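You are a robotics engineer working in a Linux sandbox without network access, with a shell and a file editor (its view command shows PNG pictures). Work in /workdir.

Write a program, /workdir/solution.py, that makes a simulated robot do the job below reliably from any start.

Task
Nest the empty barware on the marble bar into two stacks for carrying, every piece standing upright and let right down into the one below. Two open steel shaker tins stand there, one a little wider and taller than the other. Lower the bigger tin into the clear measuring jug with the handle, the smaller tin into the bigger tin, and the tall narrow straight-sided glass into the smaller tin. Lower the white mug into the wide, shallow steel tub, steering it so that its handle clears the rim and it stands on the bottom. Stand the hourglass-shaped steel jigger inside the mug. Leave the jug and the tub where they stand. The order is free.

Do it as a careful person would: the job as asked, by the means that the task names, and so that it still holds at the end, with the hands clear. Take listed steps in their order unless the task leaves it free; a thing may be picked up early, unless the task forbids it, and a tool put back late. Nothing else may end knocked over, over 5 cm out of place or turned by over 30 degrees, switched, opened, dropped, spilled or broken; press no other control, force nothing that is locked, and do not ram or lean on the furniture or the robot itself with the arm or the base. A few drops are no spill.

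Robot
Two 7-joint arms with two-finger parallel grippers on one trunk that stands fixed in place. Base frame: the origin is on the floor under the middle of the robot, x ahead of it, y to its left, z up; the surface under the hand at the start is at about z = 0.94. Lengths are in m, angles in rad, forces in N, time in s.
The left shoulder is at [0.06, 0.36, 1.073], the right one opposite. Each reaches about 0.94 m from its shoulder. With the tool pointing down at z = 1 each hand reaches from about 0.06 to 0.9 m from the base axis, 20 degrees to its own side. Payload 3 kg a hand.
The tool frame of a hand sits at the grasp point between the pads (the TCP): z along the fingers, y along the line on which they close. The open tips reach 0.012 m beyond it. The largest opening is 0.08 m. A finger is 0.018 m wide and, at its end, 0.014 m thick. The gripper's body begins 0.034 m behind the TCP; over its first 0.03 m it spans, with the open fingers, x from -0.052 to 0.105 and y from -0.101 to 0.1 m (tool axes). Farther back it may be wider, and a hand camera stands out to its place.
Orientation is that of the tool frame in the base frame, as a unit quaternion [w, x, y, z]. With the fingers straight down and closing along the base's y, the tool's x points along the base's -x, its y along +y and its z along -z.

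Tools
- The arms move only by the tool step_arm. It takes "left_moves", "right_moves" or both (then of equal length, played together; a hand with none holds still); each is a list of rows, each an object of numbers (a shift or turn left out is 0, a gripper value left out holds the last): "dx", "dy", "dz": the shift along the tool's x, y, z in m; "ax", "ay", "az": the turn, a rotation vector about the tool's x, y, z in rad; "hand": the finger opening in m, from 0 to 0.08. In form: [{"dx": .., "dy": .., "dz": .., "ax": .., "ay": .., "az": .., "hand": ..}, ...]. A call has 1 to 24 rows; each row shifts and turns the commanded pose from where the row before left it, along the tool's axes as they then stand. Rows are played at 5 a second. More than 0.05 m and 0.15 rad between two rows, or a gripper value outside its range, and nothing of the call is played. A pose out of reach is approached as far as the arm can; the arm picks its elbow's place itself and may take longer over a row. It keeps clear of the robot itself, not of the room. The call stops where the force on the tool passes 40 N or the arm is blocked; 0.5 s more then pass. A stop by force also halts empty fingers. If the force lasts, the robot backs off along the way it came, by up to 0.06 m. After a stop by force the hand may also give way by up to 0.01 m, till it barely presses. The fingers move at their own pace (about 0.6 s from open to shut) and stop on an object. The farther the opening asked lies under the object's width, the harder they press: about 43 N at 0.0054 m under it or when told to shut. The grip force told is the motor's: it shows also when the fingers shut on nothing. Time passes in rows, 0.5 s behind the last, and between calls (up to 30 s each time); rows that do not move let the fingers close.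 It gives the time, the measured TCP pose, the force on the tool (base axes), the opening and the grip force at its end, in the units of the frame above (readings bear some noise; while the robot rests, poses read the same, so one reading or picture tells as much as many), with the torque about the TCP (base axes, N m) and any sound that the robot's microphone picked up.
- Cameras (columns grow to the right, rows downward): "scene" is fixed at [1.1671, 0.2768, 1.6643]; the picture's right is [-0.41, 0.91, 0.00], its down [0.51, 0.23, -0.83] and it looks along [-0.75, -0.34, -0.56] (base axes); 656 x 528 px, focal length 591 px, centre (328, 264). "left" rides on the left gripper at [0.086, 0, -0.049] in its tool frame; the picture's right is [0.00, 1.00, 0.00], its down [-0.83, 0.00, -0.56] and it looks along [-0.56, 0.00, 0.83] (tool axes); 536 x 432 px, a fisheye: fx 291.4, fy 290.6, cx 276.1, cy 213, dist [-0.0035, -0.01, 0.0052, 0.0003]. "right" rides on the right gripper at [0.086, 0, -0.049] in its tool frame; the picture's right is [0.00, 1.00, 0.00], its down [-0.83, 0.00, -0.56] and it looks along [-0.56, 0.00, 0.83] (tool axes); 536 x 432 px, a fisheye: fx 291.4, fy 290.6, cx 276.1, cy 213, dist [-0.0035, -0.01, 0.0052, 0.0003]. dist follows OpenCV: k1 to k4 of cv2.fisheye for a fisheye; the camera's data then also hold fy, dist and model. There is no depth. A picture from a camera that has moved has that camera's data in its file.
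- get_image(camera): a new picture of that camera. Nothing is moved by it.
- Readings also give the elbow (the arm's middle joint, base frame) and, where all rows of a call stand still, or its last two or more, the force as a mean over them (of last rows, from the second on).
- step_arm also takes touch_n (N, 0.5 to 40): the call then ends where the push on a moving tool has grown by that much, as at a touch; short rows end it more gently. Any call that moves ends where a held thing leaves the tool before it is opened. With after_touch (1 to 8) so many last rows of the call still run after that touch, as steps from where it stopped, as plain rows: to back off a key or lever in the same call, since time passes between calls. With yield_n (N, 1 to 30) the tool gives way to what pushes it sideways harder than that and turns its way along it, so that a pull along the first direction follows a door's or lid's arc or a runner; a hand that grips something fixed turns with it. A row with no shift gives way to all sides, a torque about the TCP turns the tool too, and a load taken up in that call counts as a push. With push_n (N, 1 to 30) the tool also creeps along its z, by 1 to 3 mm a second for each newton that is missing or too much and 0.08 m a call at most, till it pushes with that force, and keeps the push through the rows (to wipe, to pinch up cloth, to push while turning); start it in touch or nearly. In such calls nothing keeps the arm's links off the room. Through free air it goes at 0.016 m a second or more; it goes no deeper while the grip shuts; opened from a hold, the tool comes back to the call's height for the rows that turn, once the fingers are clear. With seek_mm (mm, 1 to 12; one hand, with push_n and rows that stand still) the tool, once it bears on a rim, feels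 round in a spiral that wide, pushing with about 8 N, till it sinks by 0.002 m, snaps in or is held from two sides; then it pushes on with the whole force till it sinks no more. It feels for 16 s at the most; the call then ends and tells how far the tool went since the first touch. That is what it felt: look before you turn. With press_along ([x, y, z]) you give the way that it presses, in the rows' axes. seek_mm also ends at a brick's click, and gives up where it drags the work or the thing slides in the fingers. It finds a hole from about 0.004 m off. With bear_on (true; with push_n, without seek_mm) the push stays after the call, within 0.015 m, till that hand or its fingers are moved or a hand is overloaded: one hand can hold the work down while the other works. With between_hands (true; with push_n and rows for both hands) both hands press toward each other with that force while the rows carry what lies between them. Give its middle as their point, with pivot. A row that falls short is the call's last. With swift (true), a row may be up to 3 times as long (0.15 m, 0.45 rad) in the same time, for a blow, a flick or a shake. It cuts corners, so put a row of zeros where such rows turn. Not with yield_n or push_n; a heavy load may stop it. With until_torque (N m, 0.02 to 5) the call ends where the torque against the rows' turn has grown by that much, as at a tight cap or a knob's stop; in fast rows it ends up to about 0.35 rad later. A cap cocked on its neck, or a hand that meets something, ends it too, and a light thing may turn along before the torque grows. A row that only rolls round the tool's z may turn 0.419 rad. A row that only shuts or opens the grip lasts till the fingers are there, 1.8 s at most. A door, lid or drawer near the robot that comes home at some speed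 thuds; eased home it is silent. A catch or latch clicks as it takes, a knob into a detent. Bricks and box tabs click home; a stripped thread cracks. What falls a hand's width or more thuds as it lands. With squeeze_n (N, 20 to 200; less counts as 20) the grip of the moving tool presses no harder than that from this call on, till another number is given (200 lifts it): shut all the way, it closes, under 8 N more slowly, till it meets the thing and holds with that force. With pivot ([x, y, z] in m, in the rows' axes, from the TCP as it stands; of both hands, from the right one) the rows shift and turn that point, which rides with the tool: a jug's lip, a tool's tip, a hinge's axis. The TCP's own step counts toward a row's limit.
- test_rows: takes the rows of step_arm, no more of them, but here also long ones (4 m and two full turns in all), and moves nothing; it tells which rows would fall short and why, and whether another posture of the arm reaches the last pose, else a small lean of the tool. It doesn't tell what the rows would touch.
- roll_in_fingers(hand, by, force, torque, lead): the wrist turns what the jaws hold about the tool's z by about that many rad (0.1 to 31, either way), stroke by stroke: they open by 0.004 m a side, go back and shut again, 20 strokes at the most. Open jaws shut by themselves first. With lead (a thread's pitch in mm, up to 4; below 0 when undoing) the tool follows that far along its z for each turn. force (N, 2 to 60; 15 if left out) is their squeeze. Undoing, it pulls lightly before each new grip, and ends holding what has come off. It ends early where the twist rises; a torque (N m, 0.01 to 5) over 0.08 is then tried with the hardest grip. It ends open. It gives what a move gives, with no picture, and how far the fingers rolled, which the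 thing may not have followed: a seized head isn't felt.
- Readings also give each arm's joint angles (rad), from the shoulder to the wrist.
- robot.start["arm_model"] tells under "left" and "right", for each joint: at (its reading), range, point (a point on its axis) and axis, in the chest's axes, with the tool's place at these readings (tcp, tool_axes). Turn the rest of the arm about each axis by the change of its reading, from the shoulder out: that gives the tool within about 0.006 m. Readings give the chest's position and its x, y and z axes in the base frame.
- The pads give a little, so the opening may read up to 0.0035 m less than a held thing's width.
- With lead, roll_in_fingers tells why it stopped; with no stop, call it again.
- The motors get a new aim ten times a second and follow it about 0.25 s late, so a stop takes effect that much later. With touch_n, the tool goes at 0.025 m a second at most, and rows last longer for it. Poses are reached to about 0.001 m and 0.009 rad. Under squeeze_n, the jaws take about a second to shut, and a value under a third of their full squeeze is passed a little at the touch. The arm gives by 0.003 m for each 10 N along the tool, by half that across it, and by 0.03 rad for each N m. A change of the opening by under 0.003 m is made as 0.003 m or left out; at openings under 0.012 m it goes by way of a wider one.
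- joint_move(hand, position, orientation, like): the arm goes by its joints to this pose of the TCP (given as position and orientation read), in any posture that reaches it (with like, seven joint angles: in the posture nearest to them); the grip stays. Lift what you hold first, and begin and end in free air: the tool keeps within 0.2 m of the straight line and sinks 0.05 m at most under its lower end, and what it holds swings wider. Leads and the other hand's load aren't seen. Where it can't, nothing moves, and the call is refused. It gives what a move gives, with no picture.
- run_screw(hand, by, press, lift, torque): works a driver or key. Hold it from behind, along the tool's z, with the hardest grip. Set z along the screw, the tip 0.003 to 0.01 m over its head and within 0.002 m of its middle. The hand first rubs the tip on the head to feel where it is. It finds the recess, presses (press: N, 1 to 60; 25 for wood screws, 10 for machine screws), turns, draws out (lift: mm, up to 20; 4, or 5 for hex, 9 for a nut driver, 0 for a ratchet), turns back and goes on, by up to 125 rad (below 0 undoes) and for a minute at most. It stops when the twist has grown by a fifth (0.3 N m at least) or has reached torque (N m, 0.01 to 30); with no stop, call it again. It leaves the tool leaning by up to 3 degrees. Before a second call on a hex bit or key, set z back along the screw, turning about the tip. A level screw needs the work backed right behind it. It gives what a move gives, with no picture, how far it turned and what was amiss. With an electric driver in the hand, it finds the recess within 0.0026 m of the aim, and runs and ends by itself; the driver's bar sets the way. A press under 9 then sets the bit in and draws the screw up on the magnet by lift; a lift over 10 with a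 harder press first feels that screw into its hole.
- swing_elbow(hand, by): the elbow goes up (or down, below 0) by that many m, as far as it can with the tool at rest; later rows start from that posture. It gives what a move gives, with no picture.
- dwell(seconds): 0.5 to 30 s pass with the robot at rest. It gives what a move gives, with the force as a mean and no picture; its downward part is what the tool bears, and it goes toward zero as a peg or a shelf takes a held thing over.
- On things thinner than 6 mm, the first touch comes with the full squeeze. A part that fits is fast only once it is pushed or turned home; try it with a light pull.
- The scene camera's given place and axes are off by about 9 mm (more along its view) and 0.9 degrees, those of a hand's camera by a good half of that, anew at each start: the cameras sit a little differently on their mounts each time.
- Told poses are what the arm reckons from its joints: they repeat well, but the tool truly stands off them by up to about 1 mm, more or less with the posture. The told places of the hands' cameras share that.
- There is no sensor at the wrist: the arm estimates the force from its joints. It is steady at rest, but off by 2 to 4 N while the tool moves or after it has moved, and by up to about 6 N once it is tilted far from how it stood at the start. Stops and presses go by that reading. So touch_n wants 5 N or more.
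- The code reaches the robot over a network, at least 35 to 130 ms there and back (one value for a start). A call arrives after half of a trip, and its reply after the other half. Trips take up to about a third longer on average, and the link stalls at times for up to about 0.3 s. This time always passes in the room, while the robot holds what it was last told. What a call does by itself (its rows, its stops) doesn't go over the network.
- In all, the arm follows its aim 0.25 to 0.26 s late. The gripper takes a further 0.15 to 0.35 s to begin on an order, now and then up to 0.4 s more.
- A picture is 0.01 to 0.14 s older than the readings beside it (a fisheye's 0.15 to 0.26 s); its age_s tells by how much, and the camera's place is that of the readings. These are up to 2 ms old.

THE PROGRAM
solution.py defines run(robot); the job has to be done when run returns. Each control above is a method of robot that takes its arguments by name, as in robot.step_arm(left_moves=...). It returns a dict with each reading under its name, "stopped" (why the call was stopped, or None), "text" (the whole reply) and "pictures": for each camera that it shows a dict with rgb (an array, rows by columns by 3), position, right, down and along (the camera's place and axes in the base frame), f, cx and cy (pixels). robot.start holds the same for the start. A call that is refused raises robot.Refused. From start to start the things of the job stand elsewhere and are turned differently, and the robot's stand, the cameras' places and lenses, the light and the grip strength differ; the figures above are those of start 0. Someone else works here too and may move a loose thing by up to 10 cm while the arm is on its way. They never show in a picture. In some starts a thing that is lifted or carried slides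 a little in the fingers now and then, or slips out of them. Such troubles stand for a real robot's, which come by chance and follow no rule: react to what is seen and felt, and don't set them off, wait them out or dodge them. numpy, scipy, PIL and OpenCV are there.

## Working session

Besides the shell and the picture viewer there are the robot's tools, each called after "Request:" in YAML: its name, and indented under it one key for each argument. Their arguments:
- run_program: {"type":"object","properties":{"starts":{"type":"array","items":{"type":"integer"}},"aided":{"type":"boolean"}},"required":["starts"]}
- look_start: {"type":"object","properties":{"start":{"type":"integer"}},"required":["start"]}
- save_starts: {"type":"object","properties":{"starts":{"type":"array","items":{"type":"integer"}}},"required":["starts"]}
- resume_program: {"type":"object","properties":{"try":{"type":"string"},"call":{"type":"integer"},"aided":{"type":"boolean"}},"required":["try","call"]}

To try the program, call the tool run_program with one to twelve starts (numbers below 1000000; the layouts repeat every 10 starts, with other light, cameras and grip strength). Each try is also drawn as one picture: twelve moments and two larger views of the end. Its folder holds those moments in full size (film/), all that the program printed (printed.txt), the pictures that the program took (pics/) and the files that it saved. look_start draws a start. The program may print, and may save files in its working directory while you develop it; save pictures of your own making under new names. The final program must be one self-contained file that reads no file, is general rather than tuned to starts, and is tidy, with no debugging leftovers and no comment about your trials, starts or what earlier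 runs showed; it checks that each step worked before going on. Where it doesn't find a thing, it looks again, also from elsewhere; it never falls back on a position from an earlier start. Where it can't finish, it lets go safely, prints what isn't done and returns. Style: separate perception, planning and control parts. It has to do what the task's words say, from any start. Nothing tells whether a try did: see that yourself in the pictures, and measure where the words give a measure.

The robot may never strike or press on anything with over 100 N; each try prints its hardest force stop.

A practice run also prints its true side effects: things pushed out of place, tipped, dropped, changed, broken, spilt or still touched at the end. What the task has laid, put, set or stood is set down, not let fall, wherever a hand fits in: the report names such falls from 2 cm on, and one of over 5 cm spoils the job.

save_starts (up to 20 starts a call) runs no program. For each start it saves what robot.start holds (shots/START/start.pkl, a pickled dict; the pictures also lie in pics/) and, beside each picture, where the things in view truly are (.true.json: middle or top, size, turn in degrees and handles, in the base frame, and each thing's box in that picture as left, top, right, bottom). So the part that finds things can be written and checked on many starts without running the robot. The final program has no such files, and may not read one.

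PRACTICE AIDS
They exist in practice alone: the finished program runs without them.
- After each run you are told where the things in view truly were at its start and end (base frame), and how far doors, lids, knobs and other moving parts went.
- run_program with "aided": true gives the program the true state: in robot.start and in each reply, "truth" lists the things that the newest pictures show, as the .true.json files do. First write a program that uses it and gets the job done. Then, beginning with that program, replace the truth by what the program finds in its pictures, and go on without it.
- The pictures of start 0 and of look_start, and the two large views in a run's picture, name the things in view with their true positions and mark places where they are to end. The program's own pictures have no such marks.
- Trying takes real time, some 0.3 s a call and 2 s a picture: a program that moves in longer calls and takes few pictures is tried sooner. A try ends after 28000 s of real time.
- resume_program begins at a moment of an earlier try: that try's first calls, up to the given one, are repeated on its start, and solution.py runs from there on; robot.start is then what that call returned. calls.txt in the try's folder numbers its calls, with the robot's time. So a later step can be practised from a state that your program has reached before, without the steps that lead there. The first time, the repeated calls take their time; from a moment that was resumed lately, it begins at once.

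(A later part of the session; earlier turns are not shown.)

```bash
cd /workdir && cat src/a_head.py src/b_see.py
```

```text
"""Nest the barware into two stacks: tins and glass into the jug, mug and jigger into the tub.

The hand cameras survey the bar and are calibrated on its pattern. Each piece is found by its
rim, a ring of known size at a known height. The tins and the mug are too wide for the jaws and
leave no room for a finger outside once nested, so they are held by spreading the fingers in
their mouths; the glass and the jigger are gripped from outside. Each is lowered until it bears.
"""
from collections import Counter
from dataclasses import dataclass, replace
from itertools import combinations, product
from typing import NamedTuple

import cv2
import numpy as np
from scipy.ndimage import distance_transform_edt, gaussian_filter1d
from scipy.optimize import differential_evolution, least_squares
from scipy.spatial.transform import Rotation

# ---------------------------------------------------------------------------------------------
# The robot and the barware
# ---------------------------------------------------------------------------------------------

BAR_Z = 0.94
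HANDS = ("left", "right")
SIDE = {"left": 1.0, "right": -1.0}
OTHER = {"left": "right", "right": "left"}
FULL_OPENING = 0.08
FINGER_TIP = 0.012               # beyond the grasp point
FINGER_ROOT = 0.034              # behind the grasp point


class Cues(NamedTuple):
    """Weights of what makes a rim stand out in a picture."""
    edge: float                  # any contour along it
    line: float                  # a light line; a dark one if below 0
    tint: float = 0.0            # less yellow inside than outside
    shade: float = 0.0           # darker inside than outside


@dataclass(frozen=True)
class Kind:
    """Shape and look of a piece, and how it is held and seated."""
    name: str
    radius: float                # of the rim
    height: float
    handle: float = 0.0          # from the axis to the end of the handle
    spout: float = 0.0           # bulge of the rim opposite the handle
    cues: Cues = Cues(0.35, 0.35, 0.3)
    nested_cues: Cues = Cues(0.45, 0.55)
    seat: float = 0.0            # height of its foot above the bar once nested
    from_inside: bool = False    # held by spreading the fingers in its mouth
    free_opening: float = 0.0    # opening with which the fingers pass its rim
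    held_opening: float = 0.0    # opening at which the fingers stop on it
    grip_depth: float = 0.0      # of the grasp point under the rim
    profile: tuple = ()          # heights and radii of its rings, if the jaws can take it lying

    @property
    def extent(self):
        return max(self.radius + 0.002, self.handle)

    @property
    def hang(self):
        """From the grasp point down to the foot."""
        return self.height - self.grip_depth


JUG = Kind("measuring jug", 0.059, 0.145, handle=0.102, spout=0.0115, cues=Cues(0.3, 0.5, 0.2))
TUB = Kind("tub", 0.077, 0.072)
BIG_TIN = Kind("bigger tin", 0.0438, 0.113, seat=0.004,
               from_inside=True, free_opening=0.030, held_opening=0.0545, grip_depth=0.001)
SMALL_TIN = Kind("smaller tin", 0.039, 0.101, seat=0.008,
                 from_inside=True, free_opening=0.022, held_opening=0.0465, grip_depth=0.0)
GLASS = Kind("tall glass", 0.033, 0.150, cues=Cues(0.35, -0.55, 0.15), nested_cues=Cues(0.5, -0.55),
             seat=0.027, free_opening=0.080, held_opening=0.066, grip_depth=0.020,
             profile=((0.0, 0.030), (0.010, 0.030), (0.150, 0.034)))
MUG = Kind("mug", 0.038, 0.095, handle=0.077, seat=0.004,
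           from_inside=True, free_opening=0.018, held_opening=0.042, grip_depth=0.002)
JIGGER = Kind("jigger", 0.0225, 0.104, cues=Cues(0.35, 0.2, 0.45), nested_cues=Cues(0.5, 0.0, shade=0.5),
              seat=0.011, free_opening=0.070, held_opening=0.044, grip_depth=0.001,
              profile=((0.0, 0.021), (0.046, 0.009), (0.104, 0.023)))
KINDS = (TUB, JUG, MUG, BIG_TIN, SMALL_TIN, GLASS, JIGGER)
HOLDER = {BIG_TIN: JUG, SMALL_TIN: BIG_TIN, MUG: TUB, JIGGER: MUG, GLASS: SMALL_TIN}
AIM = {**HOLDER, GLASS: BIG_TIN}  # the tins share an axis, and the held glass veils the inner one


@dataclass(frozen=True)
class Piece:
    """Where a piece stands."""
    kind: Kind
    xy: np.ndarray
    nested: bool = False
    turn: float = None           # bearing of its handle

    @property
    def foot(self):
        return BAR_Z + self.kind.seat * self.nested

    @property
    def top(self):
        return self.foot + self.kind.height

    @property
    def extent(self):
        return self.kind.extent

    @property
    def stack(self):
        """The kind that stands on the bar in its place."""
        kind = self.kind
        while self.nested and kind in HOLDER:
            kind = HOLDER[kind]
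        return kind

    @property
    def in_place(self):
        return self.stack not in HOLDER

    def rim_radius(self, angle):
        if self.turn is None:
            return np.full(np.shape(angle), self.kind.radius)
        from_spout = (angle - self.turn) % (2 * np.pi) - np.pi
        return self.kind.radius + self.kind.spout * np.exp(-0.5 * (from_spout / 0.21) ** 2)

    def beyond(self, offsets):
        """How far places, given as complex offsets from its middle, lie outside its rim."""
        return np.abs(offsets) - self.rim_radius(np.angle(offsets))

    def rim(self):
        angles = np.radians(np.arange(0, 360, 6))
        return self.xy + heading(angles) * self.rim_radius(angles)[:, None]

    def crest(self):
        """Points along the rim and along the top of the handle."""
        points = at_height(self.rim(), self.top)
        if self.turn is None:
            return points
        spine = np.outer(np.linspace(self.kind.radius, self.kind.handle, 5), heading(self.turn))
        sides = [self.xy + spine + side * heading(self.turn + np.pi / 2) for side in (-0.01, 0.01)]
        return np.vstack([points, at_height(np.vstack(sides), self.top - 0.008)])


class Fallen(Piece):
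    """A piece that lies on its side: xy is its middle, turn the bearing of its mouth."""

    @property
    def top(self):
        return BAR_Z + 2 * self.kind.radius

    @property
    def extent(self):
        return np.hypot(self.kind.height / 2, self.kind.radius)

    def axis(self, heights):
        """Points on its axis, so far from its foot."""
        along = np.multiply.outer(np.subtract(heights, self.kind.height / 2), heading(self.turn))
        return at_height(self.xy + along, BAR_Z + self.kind.radius)

    def surface(self, heights, angles, proud=0.0):
        """Points on its wall or proud of it, so far from its foot and so far round from the top to its left."""
        heights, angles = np.broadcast_arrays(heights, angles)
        outward = at_height(np.multiply.outer(np.sin(angles), heading(self.turn + np.pi / 2)), np.cos(angles))
        return self.axis(heights) + (np.interp(heights, *zip(*self.kind.profile)) + proud)[..., None] * outward

    def beyond(self, offsets):
        local = offsets * np.exp(-1j * self.turn)
        radius = np.interp(local.real + self.kind.height / 2, *zip(*self.kind.profile))
        return np.maximum(np.abs(local.imag) - radius, np.abs(local.real) - self.kind.height / 2)

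    def crest(self):
        return self.surface(np.linspace(0, self.kind.height, 9)[:, None], np.linspace(-1.6, 1.6, 7)).reshape(-1, 3)


class Pose(NamedTuple):
    """A pose of the tool: the camera lies behind the heading yaw, the fingers lean toward it."""
    xy: np.ndarray
    z: float
    yaw: float
    lean: float = 0.0

    @property
    def position(self):
        return at_height(self.xy, self.z)

    @property
    def axes(self):
        return Rotation.from_euler("ZY", [self.yaw, np.pi - self.lean]).as_matrix()

    def at(self, z):
        return self._replace(z=z)


class Setback(Exception):
    """A step did not go as planned."""


def heading(angle):
    return np.stack([np.cos(angle), np.sin(angle)], axis=-1)


def bearing(vector):
    return float(np.arctan2(vector[1], vector[0]))


def distance(a, b):
    return np.linalg.norm(np.asarray(a) - np.asarray(b), axis=-1)


def at_height(xy, z):
    xy = np.asarray(xy, float)
    return np.concatenate([xy, np.broadcast_to(z, xy.shape[:-1])[..., None]], axis=-1)


# ---------------------------------------------------------------------------------------------
# Perception
# ---------------------------------------------------------------------------------------------

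LENS_FIELD = 1.02                # rad from the optical axis within which the lens gives a picture
BODY_BELOW = 0.58                # rad under the optical axis from which the gripper fills it
SURVEY_SCORE = 0.28              # least score of a rim in the survey
CLOSE_SCORE = 0.40               # least score of a rim seen from close by
FALLEN_SCORE = 0.25              # least score of a piece that lies on its side
EXPECTED_BONUS = 0.12            # added to the score at the place where a rim is expected


@dataclass(frozen=True)
class Grid:
    """A level raster in the base frame: rows run along x, columns along y."""
    origin: np.ndarray
    shape: tuple
    step: float

    @classmethod
    def around(cls, centre, span, step):
        half = np.ceil(np.broadcast_to(span, 2) / step).astype(int)
        return cls(np.asarray(centre) - half * step, tuple(2 * half + 1), step)

    @classmethod
    def over_bar(cls, step):
        return cls.around((0.57, 0.0), (0.48, 0.70), step)

    def xy(self, index=None):
        if index is None:
            index = np.moveaxis(np.indices(self.shape), 0, -1)
        return self.origin + np.asarray(index) * self.step

    def index(self, xy):
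        cells = np.rint((np.asarray(xy) - self.origin) / self.step).astype(int)
        return np.clip(cells, 0, np.array(self.shape) - 1)


@dataclass(frozen=True)
class View:
    """A picture from a hand's fisheye camera, with the camera's pose."""
    hand: str
    rgb: np.ndarray
    clear: np.ndarray            # 1 where neither the gripper nor its load hides the room
    position: np.ndarray
    axes: np.ndarray             # columns: right, down, along
    focal: np.ndarray
    centre: np.ndarray
    distortion: np.ndarray

    @classmethod
    def of(cls, hand, picture):
        rgb = np.asarray(picture["rgb"], np.float32)
        axes = np.column_stack([picture["right"], picture["down"], picture["along"]])
        focal = np.array([picture["f"], picture["fy"]])
        centre = np.array([picture["cx"], picture["cy"]]) - 0.5
        clear = np.zeros(rgb.shape[:2], np.uint8)
        cv2.circle(clear, np.rint(centre).astype(int), int(LENS_FIELD * focal[0]), 1, -1)
        clear[int(centre[1] + BODY_BELOW * focal[1]):] = 0
        return cls(hand, rgb, clear, np.asarray(picture["position"], float),
                   Rotation.from_matrix(axes).as_matrix(), focal, centre, np.asarray(picture["dist"]))

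    def remounted(self, error):
        """The same view, with the mount's error (shift and turn, in camera axes) taken in."""
        return replace(self, position=self.position + self.axes @ error[:3],
                       axes=self.axes @ Rotation.from_rotvec(error[3:]).as_matrix())

    def without(self, *bodies):
        """The same view, with the outlines of these convex point sets marked as hidden."""
        hidden = np.zeros_like(self.clear)
        for points in bodies:
            cv2.fillConvexPoly(hidden, cv2.convexHull(self.project(points).astype(np.int32)), 1)
        return replace(self, clear=self.clear & (1 - cv2.dilate(hidden, np.ones((5, 5), np.uint8))))

    def project(self, points):
        local = (points - self.position) @ self.axes
        across = np.maximum(np.hypot(local[..., 0], local[..., 1]), 1e-9)
        angle = np.arctan2(across, local[..., 2])
        bent = angle * np.polyval([*self.distortion[::-1], 1.0], angle ** 2)
        return self.centre + self.focal * local[..., :2] * (bent / across)[..., None]

    def sample(self, points):
        """The colours at a 2-D array of points, and which of the points are in sight."""
        pixels = self.project(points).astype(np.float32)
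        colours = cv2.remap(self.rgb, pixels, None, cv2.INTER_CUBIC, borderMode=cv2.BORDER_REPLICATE)
        return np.maximum(colours, 0.0), cv2.remap(self.clear, pixels, None, cv2.INTER_NEAREST)

    def steepness(self, points):
        """Cosine of the angle between the vertical and the lines of sight to these points."""
        return (self.position[2] - points[..., 2]) / distance(points, self.position)

    def cast(self, rays, z):
        """Where rays, given in camera axes, meet the level plane at z."""
        rays = rays @ self.axes.T
        return self.position[:2] + rays[:, :2] * ((z - self.position[2]) / rays[:, 2:])


def finger_bodies(pose, opening):
    """Convex point sets that enclose the fingers."""
    tip = np.array(list(product((-0.011, 0.011), (-0.001, 0.016), (-0.008, 0.014))))
    root = np.vstack([tip[::2], list(product((-0.013, 0.013), (0.0, 0.030), (-0.036, -0.018)))])
    return [pose.position + ((part + [0.0, opening / 2, 0.0]) * [1.0, side, 1.0]) @ pose.axes.T
            for part in (tip, root) for side in (-1, 1)]


def piece_body(kind, xy, foot):
    """A convex point set that encloses an upright piece, less its handle."""
    rim = Piece(kind, xy).rim()
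    return np.vstack([at_height(rim, foot), at_height(rim, foot + kind.height)])


def blur(image, sigma):
    return cv2.GaussianBlur(image, (0, 0), sigma)


def marble_features(view):
    """Marks in the bar's pattern: their rough places, their rays and their descriptors."""
    grid = Grid.around(view.position[:2], 0.36, 0.0012)
    colours, seen = view.sample(at_height(grid.xy(), BAR_Z))
    shade = np.log(colours.mean(axis=2) + 10.0)
    pattern = np.clip(128 + 170 * (shade - blur(shade, 12)), 0, 255).astype(np.uint8)
    keys, descriptors = cv2.SIFT_create(1500).detectAndCompute(
        pattern, cv2.erode(seen, np.ones((15, 15), np.uint8)))
    xy = grid.xy(np.reshape([key.pt[::-1] for key in keys], (-1, 2)))
    return xy, (at_height(xy, BAR_Z) - view.position) @ view.axes, descriptors


def match_marble(views):
    """For each pair of overlapping views, the rays that meet the same marks on the bar."""
    features = [marble_features(view) for view in views]
    matcher, pairs = cv2.BFMatcher(), []
    for i, j in combinations(range(len(views)), 2):
        (xy_i, rays_i, marks_i), (xy_j, rays_j, marks_j) = features[i], features[j]
        if distance(views[i].position, views[j].position) > 0.36 or min(len(xy_i), len(xy_j)) < 20:
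            continue
        found = [(best.queryIdx, best.trainIdx) for best, second in matcher.knnMatch(marks_i, marks_j, k=2)
                 if best.distance < 0.75 * second.distance]
        a, b = np.array(found, int).reshape(-1, 2).T
        near = np.flatnonzero(distance(xy_i[a], xy_j[b]) < 0.06)
        if len(near) >= 12:
            near = near[::1 + len(near) // 80]
            pairs.append((i, j, rays_i[a[near]], rays_j[b[near]]))
    return pairs


def calibrate(views):
    """The mounting error of each hand's camera that makes all views agree on the bar's pattern."""
    pairs = match_marble(views)
    spread = np.tile([0.005] * 3 + [0.01] * 3, 2)

    def misfit(errors):
        fixed = [view.remounted(errors.reshape(2, 6)[HANDS.index(view.hand)]) for view in views]
        gaps = [fixed[i].cast(a, BAR_Z) - fixed[j].cast(b, BAR_Z) for i, j, a, b in pairs]
        return np.concatenate([*(1000 * gap.ravel() for gap in gaps), 0.3 * errors / spread])

    errors = np.zeros(12)
    for loss, scale in (("soft_l1", 2.0), ("cauchy", 0.7)):
        errors = least_squares(misfit, errors, loss=loss, f_scale=scale, x_scale=spread).x
    return dict(zip(HANDS, errors.reshape(2, 6)))


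def slope(image):
    """The gradient as a complex field."""
    return (cv2.Sobel(image, -1, 0, 1) + 1j * cv2.Sobel(image, -1, 1, 0)) / 8


def soft_unit(field, power, floor):
    """The field scaled so that faint contours count about as much as strong ones."""
    return field / np.sqrt(power + floor ** 2)


def rim_evidence(colours, cues, sigma):
    """Three complex fields: contours and lines (by twice their normal's angle), and steps."""
    logs = np.log(colours + 8.0)
    shade = blur(logs.mean(axis=2), sigma)
    lighter = slope(shade)
    yellower = slope(blur(logs @ np.float32([0.5, 0.5, -1.0]), 1.3 * sigma))
    power = np.abs(lighter) ** 2
    edge = lighter ** 2 / (0.7 * blur(power, 2.0) + 0.3 * power + 0.01 ** 2)

    xx, yy, xy = (cv2.Sobel(shade, -1, *order, scale=0.25) for order in ((0, 2), (2, 0), (1, 1)))
    ridge = yy - xx - 2j * xy
    ridge_power = np.abs(ridge) ** 2
    line = soft_unit(ridge, (blur(ridge_power, 3.0) + ridge_power) / 2, 0.005) * (cues.line * (xx + yy) < 0)

    step = (cues.tint * soft_unit(yellower, np.abs(yellower) ** 2, 0.012)
            + cues.shade * soft_unit(lighter, power, 0.04))
    return np.stack([cues.edge * edge, cues.line * line, step])


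def correlate(field, kernel):
    """At each cell, the real inner product of a complex kernel with the field around it."""
    return sum(cv2.filter2D(part(field).astype(np.float32), -1, part(kernel).astype(np.float32),
                            borderType=cv2.BORDER_CONSTANT) for part in (np.real, np.imag))


class Plane:
    """What several views show in a level plane; each counts the more, the steeper it looks down."""

    def __init__(self, views, grid, z, cues, flattest):
        self.grid = grid
        self.evidence = np.zeros((3, *grid.shape), np.complex64)
        self.weight = np.zeros(grid.shape, np.float32)
        points = at_height(grid.xy(), z)
        for view in views:
            span = 2.2 * (view.position[2] - z)
            low, high = grid.index(view.position[:2] - span), grid.index(view.position[:2] + span) + 1
            part = np.s_[low[0]:high[0], low[1]:high[1]]
            colours, seen = view.sample(points[part])
            weight = cv2.erode(seen, np.ones((7, 7), np.uint8)) * np.clip(
                (view.steepness(points[part]) - flattest) / 0.3, 0.0, 1.0).astype(np.float32)
            self.evidence[(..., *part)] += weight * rim_evidence(colours, cues, max(0.001 / grid.step, 0.66))
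            self.weight[part] += weight

    @classmethod
    def of_rim(cls, views, piece, grid):
        return cls(views, grid, piece.top, piece.kind.nested_cues if piece.nested else piece.kind.cues, 0.42)

    def scores(self, piece, doubt=0.15, width=0.0006):
        """How well this piece's outline fits with its middle at each cell; less where little is seen."""
        beyond = piece.beyond(Grid.around((0, 0), piece.extent + 0.005, self.grid.step).xy() @ [1, 1j])
        normal = np.exp(1j * np.angle(slope(beyond)))

        def band(sigma, outward=0.0):
            weights = np.exp(-0.5 * ((beyond - outward) / sigma) ** 2)
            return weights / weights.sum()

        wide = band(width + 0.0006)
        kernels = wide * normal ** 2, band(width) * normal ** 2, band(width, 0.0012) * normal
        return sum(map(correlate, self.evidence, kernels)) / (correlate(self.weight, wide) + doubt)

    def best(self, scores, bias):
        """The highest biased score and its place, finer than the grid."""
        biased = (scores + bias)[1:-1, 1:-1]
        i, j = np.add(np.unravel_index(biased.argmax(), biased.shape), 1)
        shift = [np.clip((after - before) / max(4 * at - 2 * (before + after), 1e-6), -1.0, 1.0)
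                 for before, at, after in (scores[i - 1:i + 2, j], scores[i, j - 1:j + 2])]
        return float(biased.max()), self.grid.xy(np.add((i, j), shift))

    def taken(self, piece, pieces):
        """Cells where this piece cannot stand, as another stack stands there."""
        xy = self.grid.xy()
        return sum(distance(xy, other.xy) < 0.8 * (piece.kind.radius + other.kind.radius)
                   for other in pieces.values() if other.stack is not piece.stack)


def handle_bearing(views, piece):
    """The way that a handle points: opposite the spout, or where a pale bar joins the body."""
    turns = np.radians(np.arange(0, 360, 4))
    if piece.kind.spout:
        plane = Plane.of_rim(views, piece, Grid.around(piece.xy, piece.extent, 0.001))
        middle = distance(plane.grid.xy(), piece.xy) < 0.003
        return turns[np.argmax([plane.scores(replace(piece, turn=turn))[middle].max() for turn in turns])]
    radii = np.linspace(piece.kind.radius + 0.010, piece.kind.handle - 0.010, 8)
    points = at_height(piece.xy + heading(turns)[:, None] * radii[:, None], piece.top - 0.018)
    paleness, count = np.zeros(len(turns)), np.ones(len(turns))
    for view in views:
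        colours, seen = view.without(piece_body(piece.kind, piece.xy, piece.foot)).sample(points)
        seen = (seen > 0) & (view.steepness(points) > 0.65)
        if seen.any():
            pale = np.log(colours.min(axis=2) + 8.0)
            paleness += (seen * np.clip(pale - np.median(pale[seen]), -1.0, 1.5)).sum(axis=1)
            count += seen.sum(axis=1)
    narrow, wide = (gaussian_filter1d(paleness / count, sigma, mode="wrap") for sigma in (1.0, 4.0))
    return turns[np.argmax(narrow - 0.8 * wide)]


def with_handle(views, piece):
    """The piece with the bearing of its handle, if it has one."""
    return replace(piece, turn=handle_bearing(views, piece)) if piece.kind.handle else piece


def find_on_bar(views, kind, pieces):
    """The piece of this kind that stands anywhere on the bar, clear of the others; or None."""
    piece = Piece(kind, np.zeros(2))
    plane = Plane.of_rim(views, piece, Grid.over_bar(0.0015))
    score, xy = plane.best(plane.scores(piece, doubt=0.5), -plane.taken(piece, pieces))
    return Piece(kind, xy) if score >= SURVEY_SCORE else None


def find_near(views, piece, pieces, span, expected=0.0):
    """The piece within span of where it is thought to be, favouring the expected span; or None."""
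    plane = Plane.of_rim(views, piece, Grid.around(piece.xy, span + piece.extent + 0.005, 0.001))
    away = distance(plane.grid.xy(), piece.xy)
    bias = EXPECTED_BONUS * (away < expected) - (away > span) - plane.taken(piece, pieces)
    score, xy = plane.best(plane.scores(piece), bias)
    return replace(piece, xy=xy) if score >= CLOSE_SCORE else None


def find_nested(views, kind, pieces):
    """The piece of this kind that stands in its holder; or None."""
    holder = pieces.get(HOLDER.get(kind))
    if holder is None or not holder.in_place:
        return None
    return find_near(views, Piece(kind, holder.xy, nested=True), pieces, span=0.03)


def contrast(view, inner, outer):
    """How clearly pairs of points differ, and how clearly the outer ones are the yellower."""
    (a, seen_a), (b, seen_b) = view.sample(inner), view.sample(outer)
    step = (np.log(b + 8.0) - np.log(a + 8.0)) * (seen_a & seen_b)[..., None]
    return np.tanh(np.linalg.norm(step, axis=-1) / 0.4).mean(), np.tanh(step @ [0.5, 0.5, -1.0] / 0.1).mean()


def lying_fit(view, piece, half=0.0012):
    """How well a view shows this fallen piece: its flanks, its rings and a plain wall between them."""
    eye = view.position - piece.axis(0.0)
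    aside = eye[:2] @ heading(piece.turn + np.pi / 2)
    facing, in_sight = np.arctan2(aside, eye[2]), np.arccos(piece.kind.radius / np.hypot(aside, eye[2]))
    flanks, front = facing + in_sight * np.array([-1.0, 1.0]), facing + np.linspace(-1.1, 1.1, 20)
    rings, wall = np.array(piece.kind.profile)[:, :1], np.linspace(0.004, piece.kind.height - 0.004, 25)[:, None]
    on_rings, on_wall = (contrast(view, piece.surface(heights - half, front), piece.surface(heights + half, front))[0]
                         for heights in (rings, wall))
    return on_rings - on_wall + np.mean(contrast(view, *(piece.surface(wall, flanks, off) for off in (-half, half))))


def fit_fallen(views, rough):
    """The best fit of a fallen piece near this guess, with its mouth at either end: score and piece."""
    middle = rough.axis(rough.kind.height / 2)
    views = sorted(views, key=lambda view: -view.sample(rough.crest()[None])[1].mean() ** 3
                   * view.steepness(middle) / distance(view.position, middle))[:4]
    views = [replace(view, rgb=blur(view.rgb, 0.9)) for view in views]

    def fit(turn):
        def moved(by):
            return Fallen(rough.kind, rough.xy + by[:2], turn=turn + by[2])

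        best = differential_evolution(lambda by: -np.mean([lying_fit(view, moved(by)) for view in views]),
                                      np.outer((0.014, 0.014, 0.2), (-1, 1)), popsize=10, maxiter=25, seed=0,
                                      polish=False)
        return -best.fun, moved(best.x)

    return max(fit(rough.turn), fit(rough.turn + np.pi), key=lambda found: found[0])


def find_fallen(views, kind, pieces, grid=Grid.over_bar(0.002)):
    """The piece of this kind that lies on its side within the grid, clear of the others; or None."""
    if not kind.profile:
        return None
    plane = Plane(views, grid, BAR_Z + kind.radius, Cues(0.4, 0.0, 0.6), 0.68)
    guesses = [Fallen(kind, np.zeros(2), turn=turn) for turn in np.radians(np.arange(0, 180, 6))]
    bias = -plane.taken(guesses[0], pieces)
    (_, xy), guess = max(((plane.best(plane.scores(guess, 0.3, 0.002), bias), guess) for guess in guesses),
                         key=lambda found: found[0][0])
    score, piece = fit_fallen(views, replace(guess, xy=xy))
    return piece if score >= FALLEN_SCORE else None


def take_stock(views, nested):
    """All pieces that the views show; those thought nested are looked for there first."""
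    pieces = {}
    for kind in KINDS:
        first, second = (find_nested, find_on_bar) if kind in nested else (find_on_bar, find_nested)
        piece = first(views, kind, pieces) or second(views, kind, pieces)
        if piece:
            pieces[kind] = with_handle(views, piece)
    return pieces


class BareBar:
    """How far each place lies from the bar's edge and from things that are not of the job."""

    def __init__(self, views, pieces):
        self.grid = Grid.over_bar(0.004)
        points = at_height(self.grid.xy(), BAR_Z)
        layers = []
        for view in views:
            colours, seen = view.without(*(piece_body(p.kind, p.xy, p.foot) for p in pieces)).sample(points)
            hidden = (seen == 0) | (view.steepness(points) < 0.5)
            layers.append(np.ma.array(colours, mask=np.repeat(hidden[..., None], 3, axis=2)))
        logs = np.log(blur(np.ma.median(np.ma.stack(layers), axis=0).filled(0.0), 2.5) + 8.0)
        hue = logs - logs.mean(axis=2, keepdims=True)
        middle = distance(points[..., :2], points[..., :2].mean(axis=(0, 1))) < 0.25
        foreign = distance(hue, np.median(hue[middle], axis=0)) > 0.16
        for piece in pieces:
            foreign &= distance(points[..., :2], piece.xy) > piece.extent + 0.025
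        foreign = cv2.morphologyEx(foreign.astype(np.uint8), cv2.MORPH_OPEN, np.ones((9, 9), np.uint8))
        self.clearance = distance_transform_edt(foreign == 0) * self.grid.step

    def room(self, xy):
        return self.clearance[tuple(self.grid.index(xy).T)]
```

```bash
cd /workdir && cat src/c_plan.py src/d_move.py
```

```text
# ---------------------------------------------------------------------------------------------
# Planning
# ---------------------------------------------------------------------------------------------

# Boxes in the tool's axes, each by two opposite corners.
PALM = ((-0.052, -0.101, -0.3), (0.040, 0.101, -FINGER_ROOT))
CAMERA = ((0.040, -0.035, -0.3), (0.110, 0.035, -FINGER_ROOT))
OPEN_FINGERS = ((-0.009, -0.056, -FINGER_ROOT), (0.009, 0.056, FINGER_TIP))

LEANS = np.radians([0, 10, -10, 18, -18, 26])
WRIST_TURNS = np.radians(np.arange(-165, 106, 15))   # of the left hand; mirrored for the right
LEAST_GAP = 0.010                # between the hand and a piece beside it
GOOD_GAP = 0.030
LEAST_HEADROOM = 0.020           # between what travels and a piece under it
GOOD_HEADROOM = 0.035
CRAMPED = 0.215                  # from the shoulder to the wrist, where the elbow is folded shut
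TRAVEL_Z = BAR_Z + 0.27
MIDDLE = np.array([0.50, 0.0])   # of the part of the bar that both hands reach
PARKED = {hand: Pose(np.array([0.30, 0.62 * side]), BAR_Z + 0.36, 0.8 * side) for hand, side in SIDE.items()}


class Grip(NamedTuple):
    """A hand on a piece, as both stand when it is taken."""
    hand: str
    pose: Pose
    piece: Piece

    def landing(self, pose, nested):
        """The piece as it stands when it is let go at this pose."""
        turn = None if self.piece.turn is None else self.piece.turn + pose.yaw - self.pose.yaw
        return Piece(self.piece.kind, pose.xy, nested, turn)


class Reach:
    """How far an arm stretches."""

    def __init__(self, model, chest):
        shoulder, elbow, wrist = np.array(model["point"])[[0, 3, 5]]
        self.shoulder = shoulder + chest
        self.length = distance(shoulder, elbow) + distance(elbow, wrist) - 0.011
        self.wrist_back = abs((wrist - model["tcp"]) @ model["axis"][6])
        self.wrist_aside = np.linalg.norm(np.cross(wrist - model["tcp"], model["axis"][6]))

    def facing(self, xy):
        return bearing(xy - self.shoulder[:2])

    def stretch(self, pose, rises=0.0):
        """From the shoulder to the wrist, with the tool at this pose or so far above it."""
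        along = pose.axes[:, 2]
        span = pose.position + np.multiply.outer(rises, (0, 0, 1)) - self.wrist_back * along - self.shoulder
        return np.hypot(span @ along, np.linalg.norm(np.cross(span, along), axis=-1) - self.wrist_aside)

    def ceiling(self, pose):
        """The greatest height at which the tool can stand thus; 0 if it is out of reach."""
        heights = np.arange(BAR_Z, BAR_Z + 0.5, 0.002)
        return heights[self.stretch(pose, heights - pose.z) < self.length].max(initial=0.0)


def between(start, goal, stride, twist=0.14):
    """Poses in even steps after start, up to goal."""
    turn = np.hypot(goal.yaw - start.yaw, goal.lean - start.lean)
    count = 1 + int(max(distance(start.position, goal.position) / stride, turn / twist))
    return [Pose(*(a + (b - a) * step / count for a, b in zip(start, goal))) for step in range(1, count + 1)]


def gap(pose, boxes, pieces):
    """The least distance between these parts of the hand and the tops of these pieces."""
    local = [(piece.crest() - pose.position) @ pose.axes for piece in pieces if distance(piece.xy, pose.xy) < 0.3]
    return min((distance(points, np.clip(points, *box)).min() for points in local for box in boxes), default=1.0)


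def cheapest_first(options):
    """Of pairs of a cost and a choice, those with a finite cost in its order."""
    return sorted((option for option in options if np.isfinite(option[0])), key=lambda option: option[0])


def survey_stations(reaches, offset):
    """Poses for both hands at once, from which their cameras see the whole bar several times over."""
    shifts = [0.16, 0.0, -0.16]
    for x, height, lean in ((0.65, 0.31, 0.0), (0.54, 0.34, -0.2), (0.38, 0.34, -0.45)):
        for shift in shifts:
            places = {hand: np.array([x - abs(offset), 0.24 * SIDE[hand] + shift + offset]) for hand in HANDS}
            yield {hand: Pose(xy, BAR_Z + height, reaches[hand].facing(xy), lean) for hand, xy in places.items()}
        shifts.reverse()


class Planner:
    """Chooses grips, places and routes among the pieces as they are known to stand."""

    def __init__(self, reaches, pieces, bar):
        self.reaches, self.pieces, self.bar = reaches, pieces, bar

    def besides(self, kind):
        return [piece for piece in self.pieces.values() if piece.kind is not kind]

    def around(self, piece):
        """The other pieces of its stack."""
        return [other for other in self.besides(piece.kind) if other.stack is piece.stack]

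    def route(self, hand, start, goal, load=None):
        """A way up, across and down; None where the arm cannot lift high enough for it."""
        hang, extent, stride = (load.hang, load.extent, 0.024) if load else (FINGER_TIP, 0.06, 0.04)
        others = self.besides(load)
        cruise = max([TRAVEL_Z] + [other.top + hang + GOOD_HEADROOM for other in others])
        first = start.at(max(start.z, cruise))
        path = [pose.at(min(pose.z, self.reaches[hand].ceiling(pose)))
                for pose in (first, *between(first, goal.at(max(goal.z, cruise)), stride))]
        path[0] = start.at(max(start.z, path[0].z))
        for pose, other in product(path, others):
            passes_low = pose.z - hang < other.top + LEAST_HEADROOM
            if passes_low and distance(other.crest()[:, :2], pose.xy).min() < extent + GOOD_GAP:
                return None
        return path + [goal] if min(pose.z for pose in path) - hang > BAR_Z + GOOD_HEADROOM else None

    def awkwardness(self, hand, pose, piece):
        """The cost of holding a piece thus where it stands; infinite if the hand cannot be there."""
        reach = self.reaches[hand]
        parts = (PALM, CAMERA) if piece.kind.from_inside else (PALM, CAMERA, OPEN_FINGERS)
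        clearance = gap(pose, parts, [p for p in self.besides(piece.kind) if p.stack is not piece.stack])
        rise = reach.ceiling(pose) - pose.z
        if clearance < LEAST_GAP or rise < 0.06:
            return np.inf
        front = pose.position + np.array([(PALM[0][0], y, -FINGER_ROOT) for y in (-0.1, 0.0, 0.1)]) @ pose.axes.T
        return (abs(pose.yaw - reach.facing(pose.xy)) + 5 * abs(pose.lean) + distance(pose.xy, reach.shoulder[:2])
                + 60 * max(GOOD_GAP - clearance, 0) + 20 * max(GOOD_GAP - self.bar.room(front[:, :2]).min(), 0)
                + 10 * max(0.15 - rise, 0) + 150 * max(CRAMPED - reach.stretch(pose), 0))

    def stances(self, hand, xy, z, lean):
        """The poses at this place through the wrist's range."""
        yaws = self.reaches[hand].facing(xy) + SIDE[hand] * WRIST_TURNS
        return [Pose(xy, z, yaw, lean) for yaw in yaws if abs(yaw) < 2.9]

    def grips(self, kind):
        """Grips on a piece, best first; last those with which it cannot be brought to its holder."""
        piece, options = self.pieces[kind], []
        for hand, lean in product(HANDS, LEANS):
            grips = cheapest_first((self.awkwardness(hand, pose, piece), Grip(hand, pose, piece))
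                                   for pose in self.stances(hand, piece.xy, piece.top - kind.grip_depth, lean))
            if grips:
                best = grips[0][1]
                onward = next((cost for cost, pose in self.seats(best) if self.route(hand, best.pose, pose, kind)), 20)
                options += [(cost + onward, grip) for cost, grip in grips]
        return [grip for _, grip in cheapest_first(options)]

    def seats(self, grip):
        """Costs and poses, best first, at which the held piece stands in its holder, handle and all."""
        kind, options = grip.piece.kind, []
        aim = self.pieces.get(AIM[kind])
        for pose in self.stances(grip.hand, aim.xy, grip.pose.z + kind.seat, grip.pose.lean) if aim else ():
            if kind.handle:
                shift = (kind.handle - kind.radius) / 2 * heading(grip.landing(pose, True).turn)
                pose = pose._replace(xy=aim.xy - shift)
            landed = grip.landing(pose, True)
            if self.floor(pose, landed):
                options.append((self.awkwardness(grip.hand, pose, landed), pose))
        return cheapest_first(options)

    def floor(self, pose, landed):
        """How low the hand may feel for a seat, short of the holder's rim; None if that bars it."""
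        heights = pose.z + np.arange(-0.005, 0.007, 0.001)
        return next((z for z in heights if gap(pose.at(z), (PALM, CAMERA), self.around(landed)) > 0.0015), None)

    def free_spots(self, grip):
        """Poses, best first, at which the held piece stands on the bare bar in reach of both hands."""
        kind = grip.piece.kind
        spots = Grid.around(MIDDLE, (0.16, 0.24), 0.02).xy().reshape(-1, 2)
        room = np.min([self.bar.room(spots)] + [distance(spots, other.xy) - other.kind.extent
                                                for other in self.besides(kind)], axis=0) - kind.extent
        merit = np.where(room > LEAST_GAP, np.minimum(room, 0.10) - 0.15 * distance(spots, MIDDLE), -np.inf)
        while np.isfinite(merit.max()):
            spot = spots[merit.argmax()]
            merit[distance(spots, spot) < 0.08] = -np.inf
            options = cheapest_first((self.awkwardness(grip.hand, pose, grip.landing(pose, False)), pose)
                                     for pose in self.stances(grip.hand, spot, grip.pose.z, grip.pose.lean))
            yield from (pose for _, pose in options[:1])

    def in_the_way(self, kind):
        """The kind of the nearest loose piece that the hand may meet over this one; or None."""
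        near = cheapest_first((distance(other.xy, self.pieces[kind].xy), other.kind)
                              for other in self.besides(kind) if not other.in_place)
        return next((other for apart, other in near if apart < 0.15), None)

    def nearer_hand(self, xy):
        return min(HANDS, key=lambda hand: distance(xy, self.reaches[hand].shoulder[:2]))

    def lookouts(self, hand, xy):
        """Two poses side by side from which the camera sees this place and what is around it."""
        reach = self.reaches[hand]
        yaw = reach.facing(xy)
        middle = reach.shoulder[:2] + np.clip(distance(xy, reach.shoulder[:2]) - 0.06, 0.22, 0.62) * heading(yaw)
        return [Pose(middle + side * heading(yaw + np.pi / 2), TRAVEL_Z, yaw) for side in (-0.07, 0.07)]


# ---------------------------------------------------------------------------------------------
# Control
# ---------------------------------------------------------------------------------------------

ROW_KEYS = ("dx", "dy", "dz", "ax", "ay", "az")
MOST_ROWS = 24
BRISK, STEADY, FEELING = 0.045, 0.025, 0.008         # m per row
TOUCH = 7.0                      # N


class Arms:
    """Moves the hands and keeps the newest readings."""

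    def __init__(self, robot):
        self.robot, self.readings = robot, dict(robot.start)

    def call(self, control, **arguments):
        try:
            reply = control(**arguments)
        except self.robot.Refused as refusal:
            raise Setback(f"the robot refused a call: {refusal}") from refusal
        self.readings.update(reply)
        return reply

    def frame(self, hand):
        axes = Rotation.from_quat(np.roll(self.readings[f"{hand}_orientation"], -1)).as_matrix()
        return np.array(self.readings[f"{hand}_position"]), axes

    def pose(self, hand):
        position, axes = self.frame(hand)
        yaw = bearing((axes[1, 1], -axes[0, 1]))
        return Pose(position[:2], position[2], yaw, bearing((-axes[2, 2], axes[:2, 2] @ heading(yaw))))

    def opening(self, hand):
        return self.readings[f"{hand}_width"]

    def holds(self, hand, kind):
        return abs(self.opening(hand) - kind.held_opening) < 0.006

    def rows(self, hand, poses):
        """One row to each of these poses in turn, from where the hand is."""
        frames = [self.frame(hand)] + [(pose.position, pose.axes) for pose in poses]
        steps = [(*(axes.T @ (target - position)), *Rotation.from_matrix(axes.T @ turned).as_rotvec())
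                 for (position, axes), (target, turned) in zip(frames, frames[1:])]
        return [dict(zip(ROW_KEYS, map(float, step))) for step in steps]

    def strides(self, hand, path, stride):
        legs = zip([self.pose(hand), *path], path)
        return self.rows(hand, [pose for start, goal in legs for pose in between(start, goal, stride)])

    def can_follow(self, hand, path):
        """Whether the arm reaches all along the path."""
        marks = path[:-2:1 + len(path) // 12] + path[-2:]
        reply = self.call(self.robot.test_rows, **{f"{hand}_moves": self.rows(hand, marks)})
        return "every row is in reach" in reply["text"]

    def play(self, rows, **options):
        """Play the rows of one hand or of both; gives the reason if they were stopped."""
        count = max(map(len, rows.values()))
        padded = {f"{hand}_moves": own + [{}] * (count - len(own)) for hand, own in rows.items()}
        for first in range(0, count, MOST_ROWS):
            part = {name: own[first:first + MOST_ROWS] for name, own in padded.items()}
            stopped = self.call(self.robot.step_arm, **part, **options)["stopped"]
            if stopped:
                return stopped
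        return None

    def follow(self, paths, stride=BRISK):
        """Take one hand or both along their paths through free air."""
        for _ in range(2):
            stopped = self.play({hand: self.strides(hand, path, stride) for hand, path in paths.items()})
            if stopped:
                raise Setback(stopped)
            paths = {hand: path[-1:] for hand, path in paths.items()
                     if distance(self.frame(hand)[0], path[-1].position) > 0.005}
            if not paths:
                return
        raise Setback("the arm fell short")

    def lower(self, hand, pose):
        """Go straight down to the pose or till the hand bears on something; gives the height reached."""
        self.follow({hand: [pose.at(self.pose(hand).z)]}, FEELING)
        self.play({hand: self.strides(hand, [pose], FEELING)}, touch_n=TOUCH)
        return self.pose(hand).z

    def set_fingers(self, hand, opening):
        self.play({hand: [{"hand": opening}] + [{}] * 4})

    def pictures(self, hands):
        """A picture from each of these hands, once they have come to rest."""
        self.call(self.robot.dwell, seconds=0.5)
        return [self.call(self.robot.get_image, camera=hand)["pictures"][hand] for hand in hands]
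```

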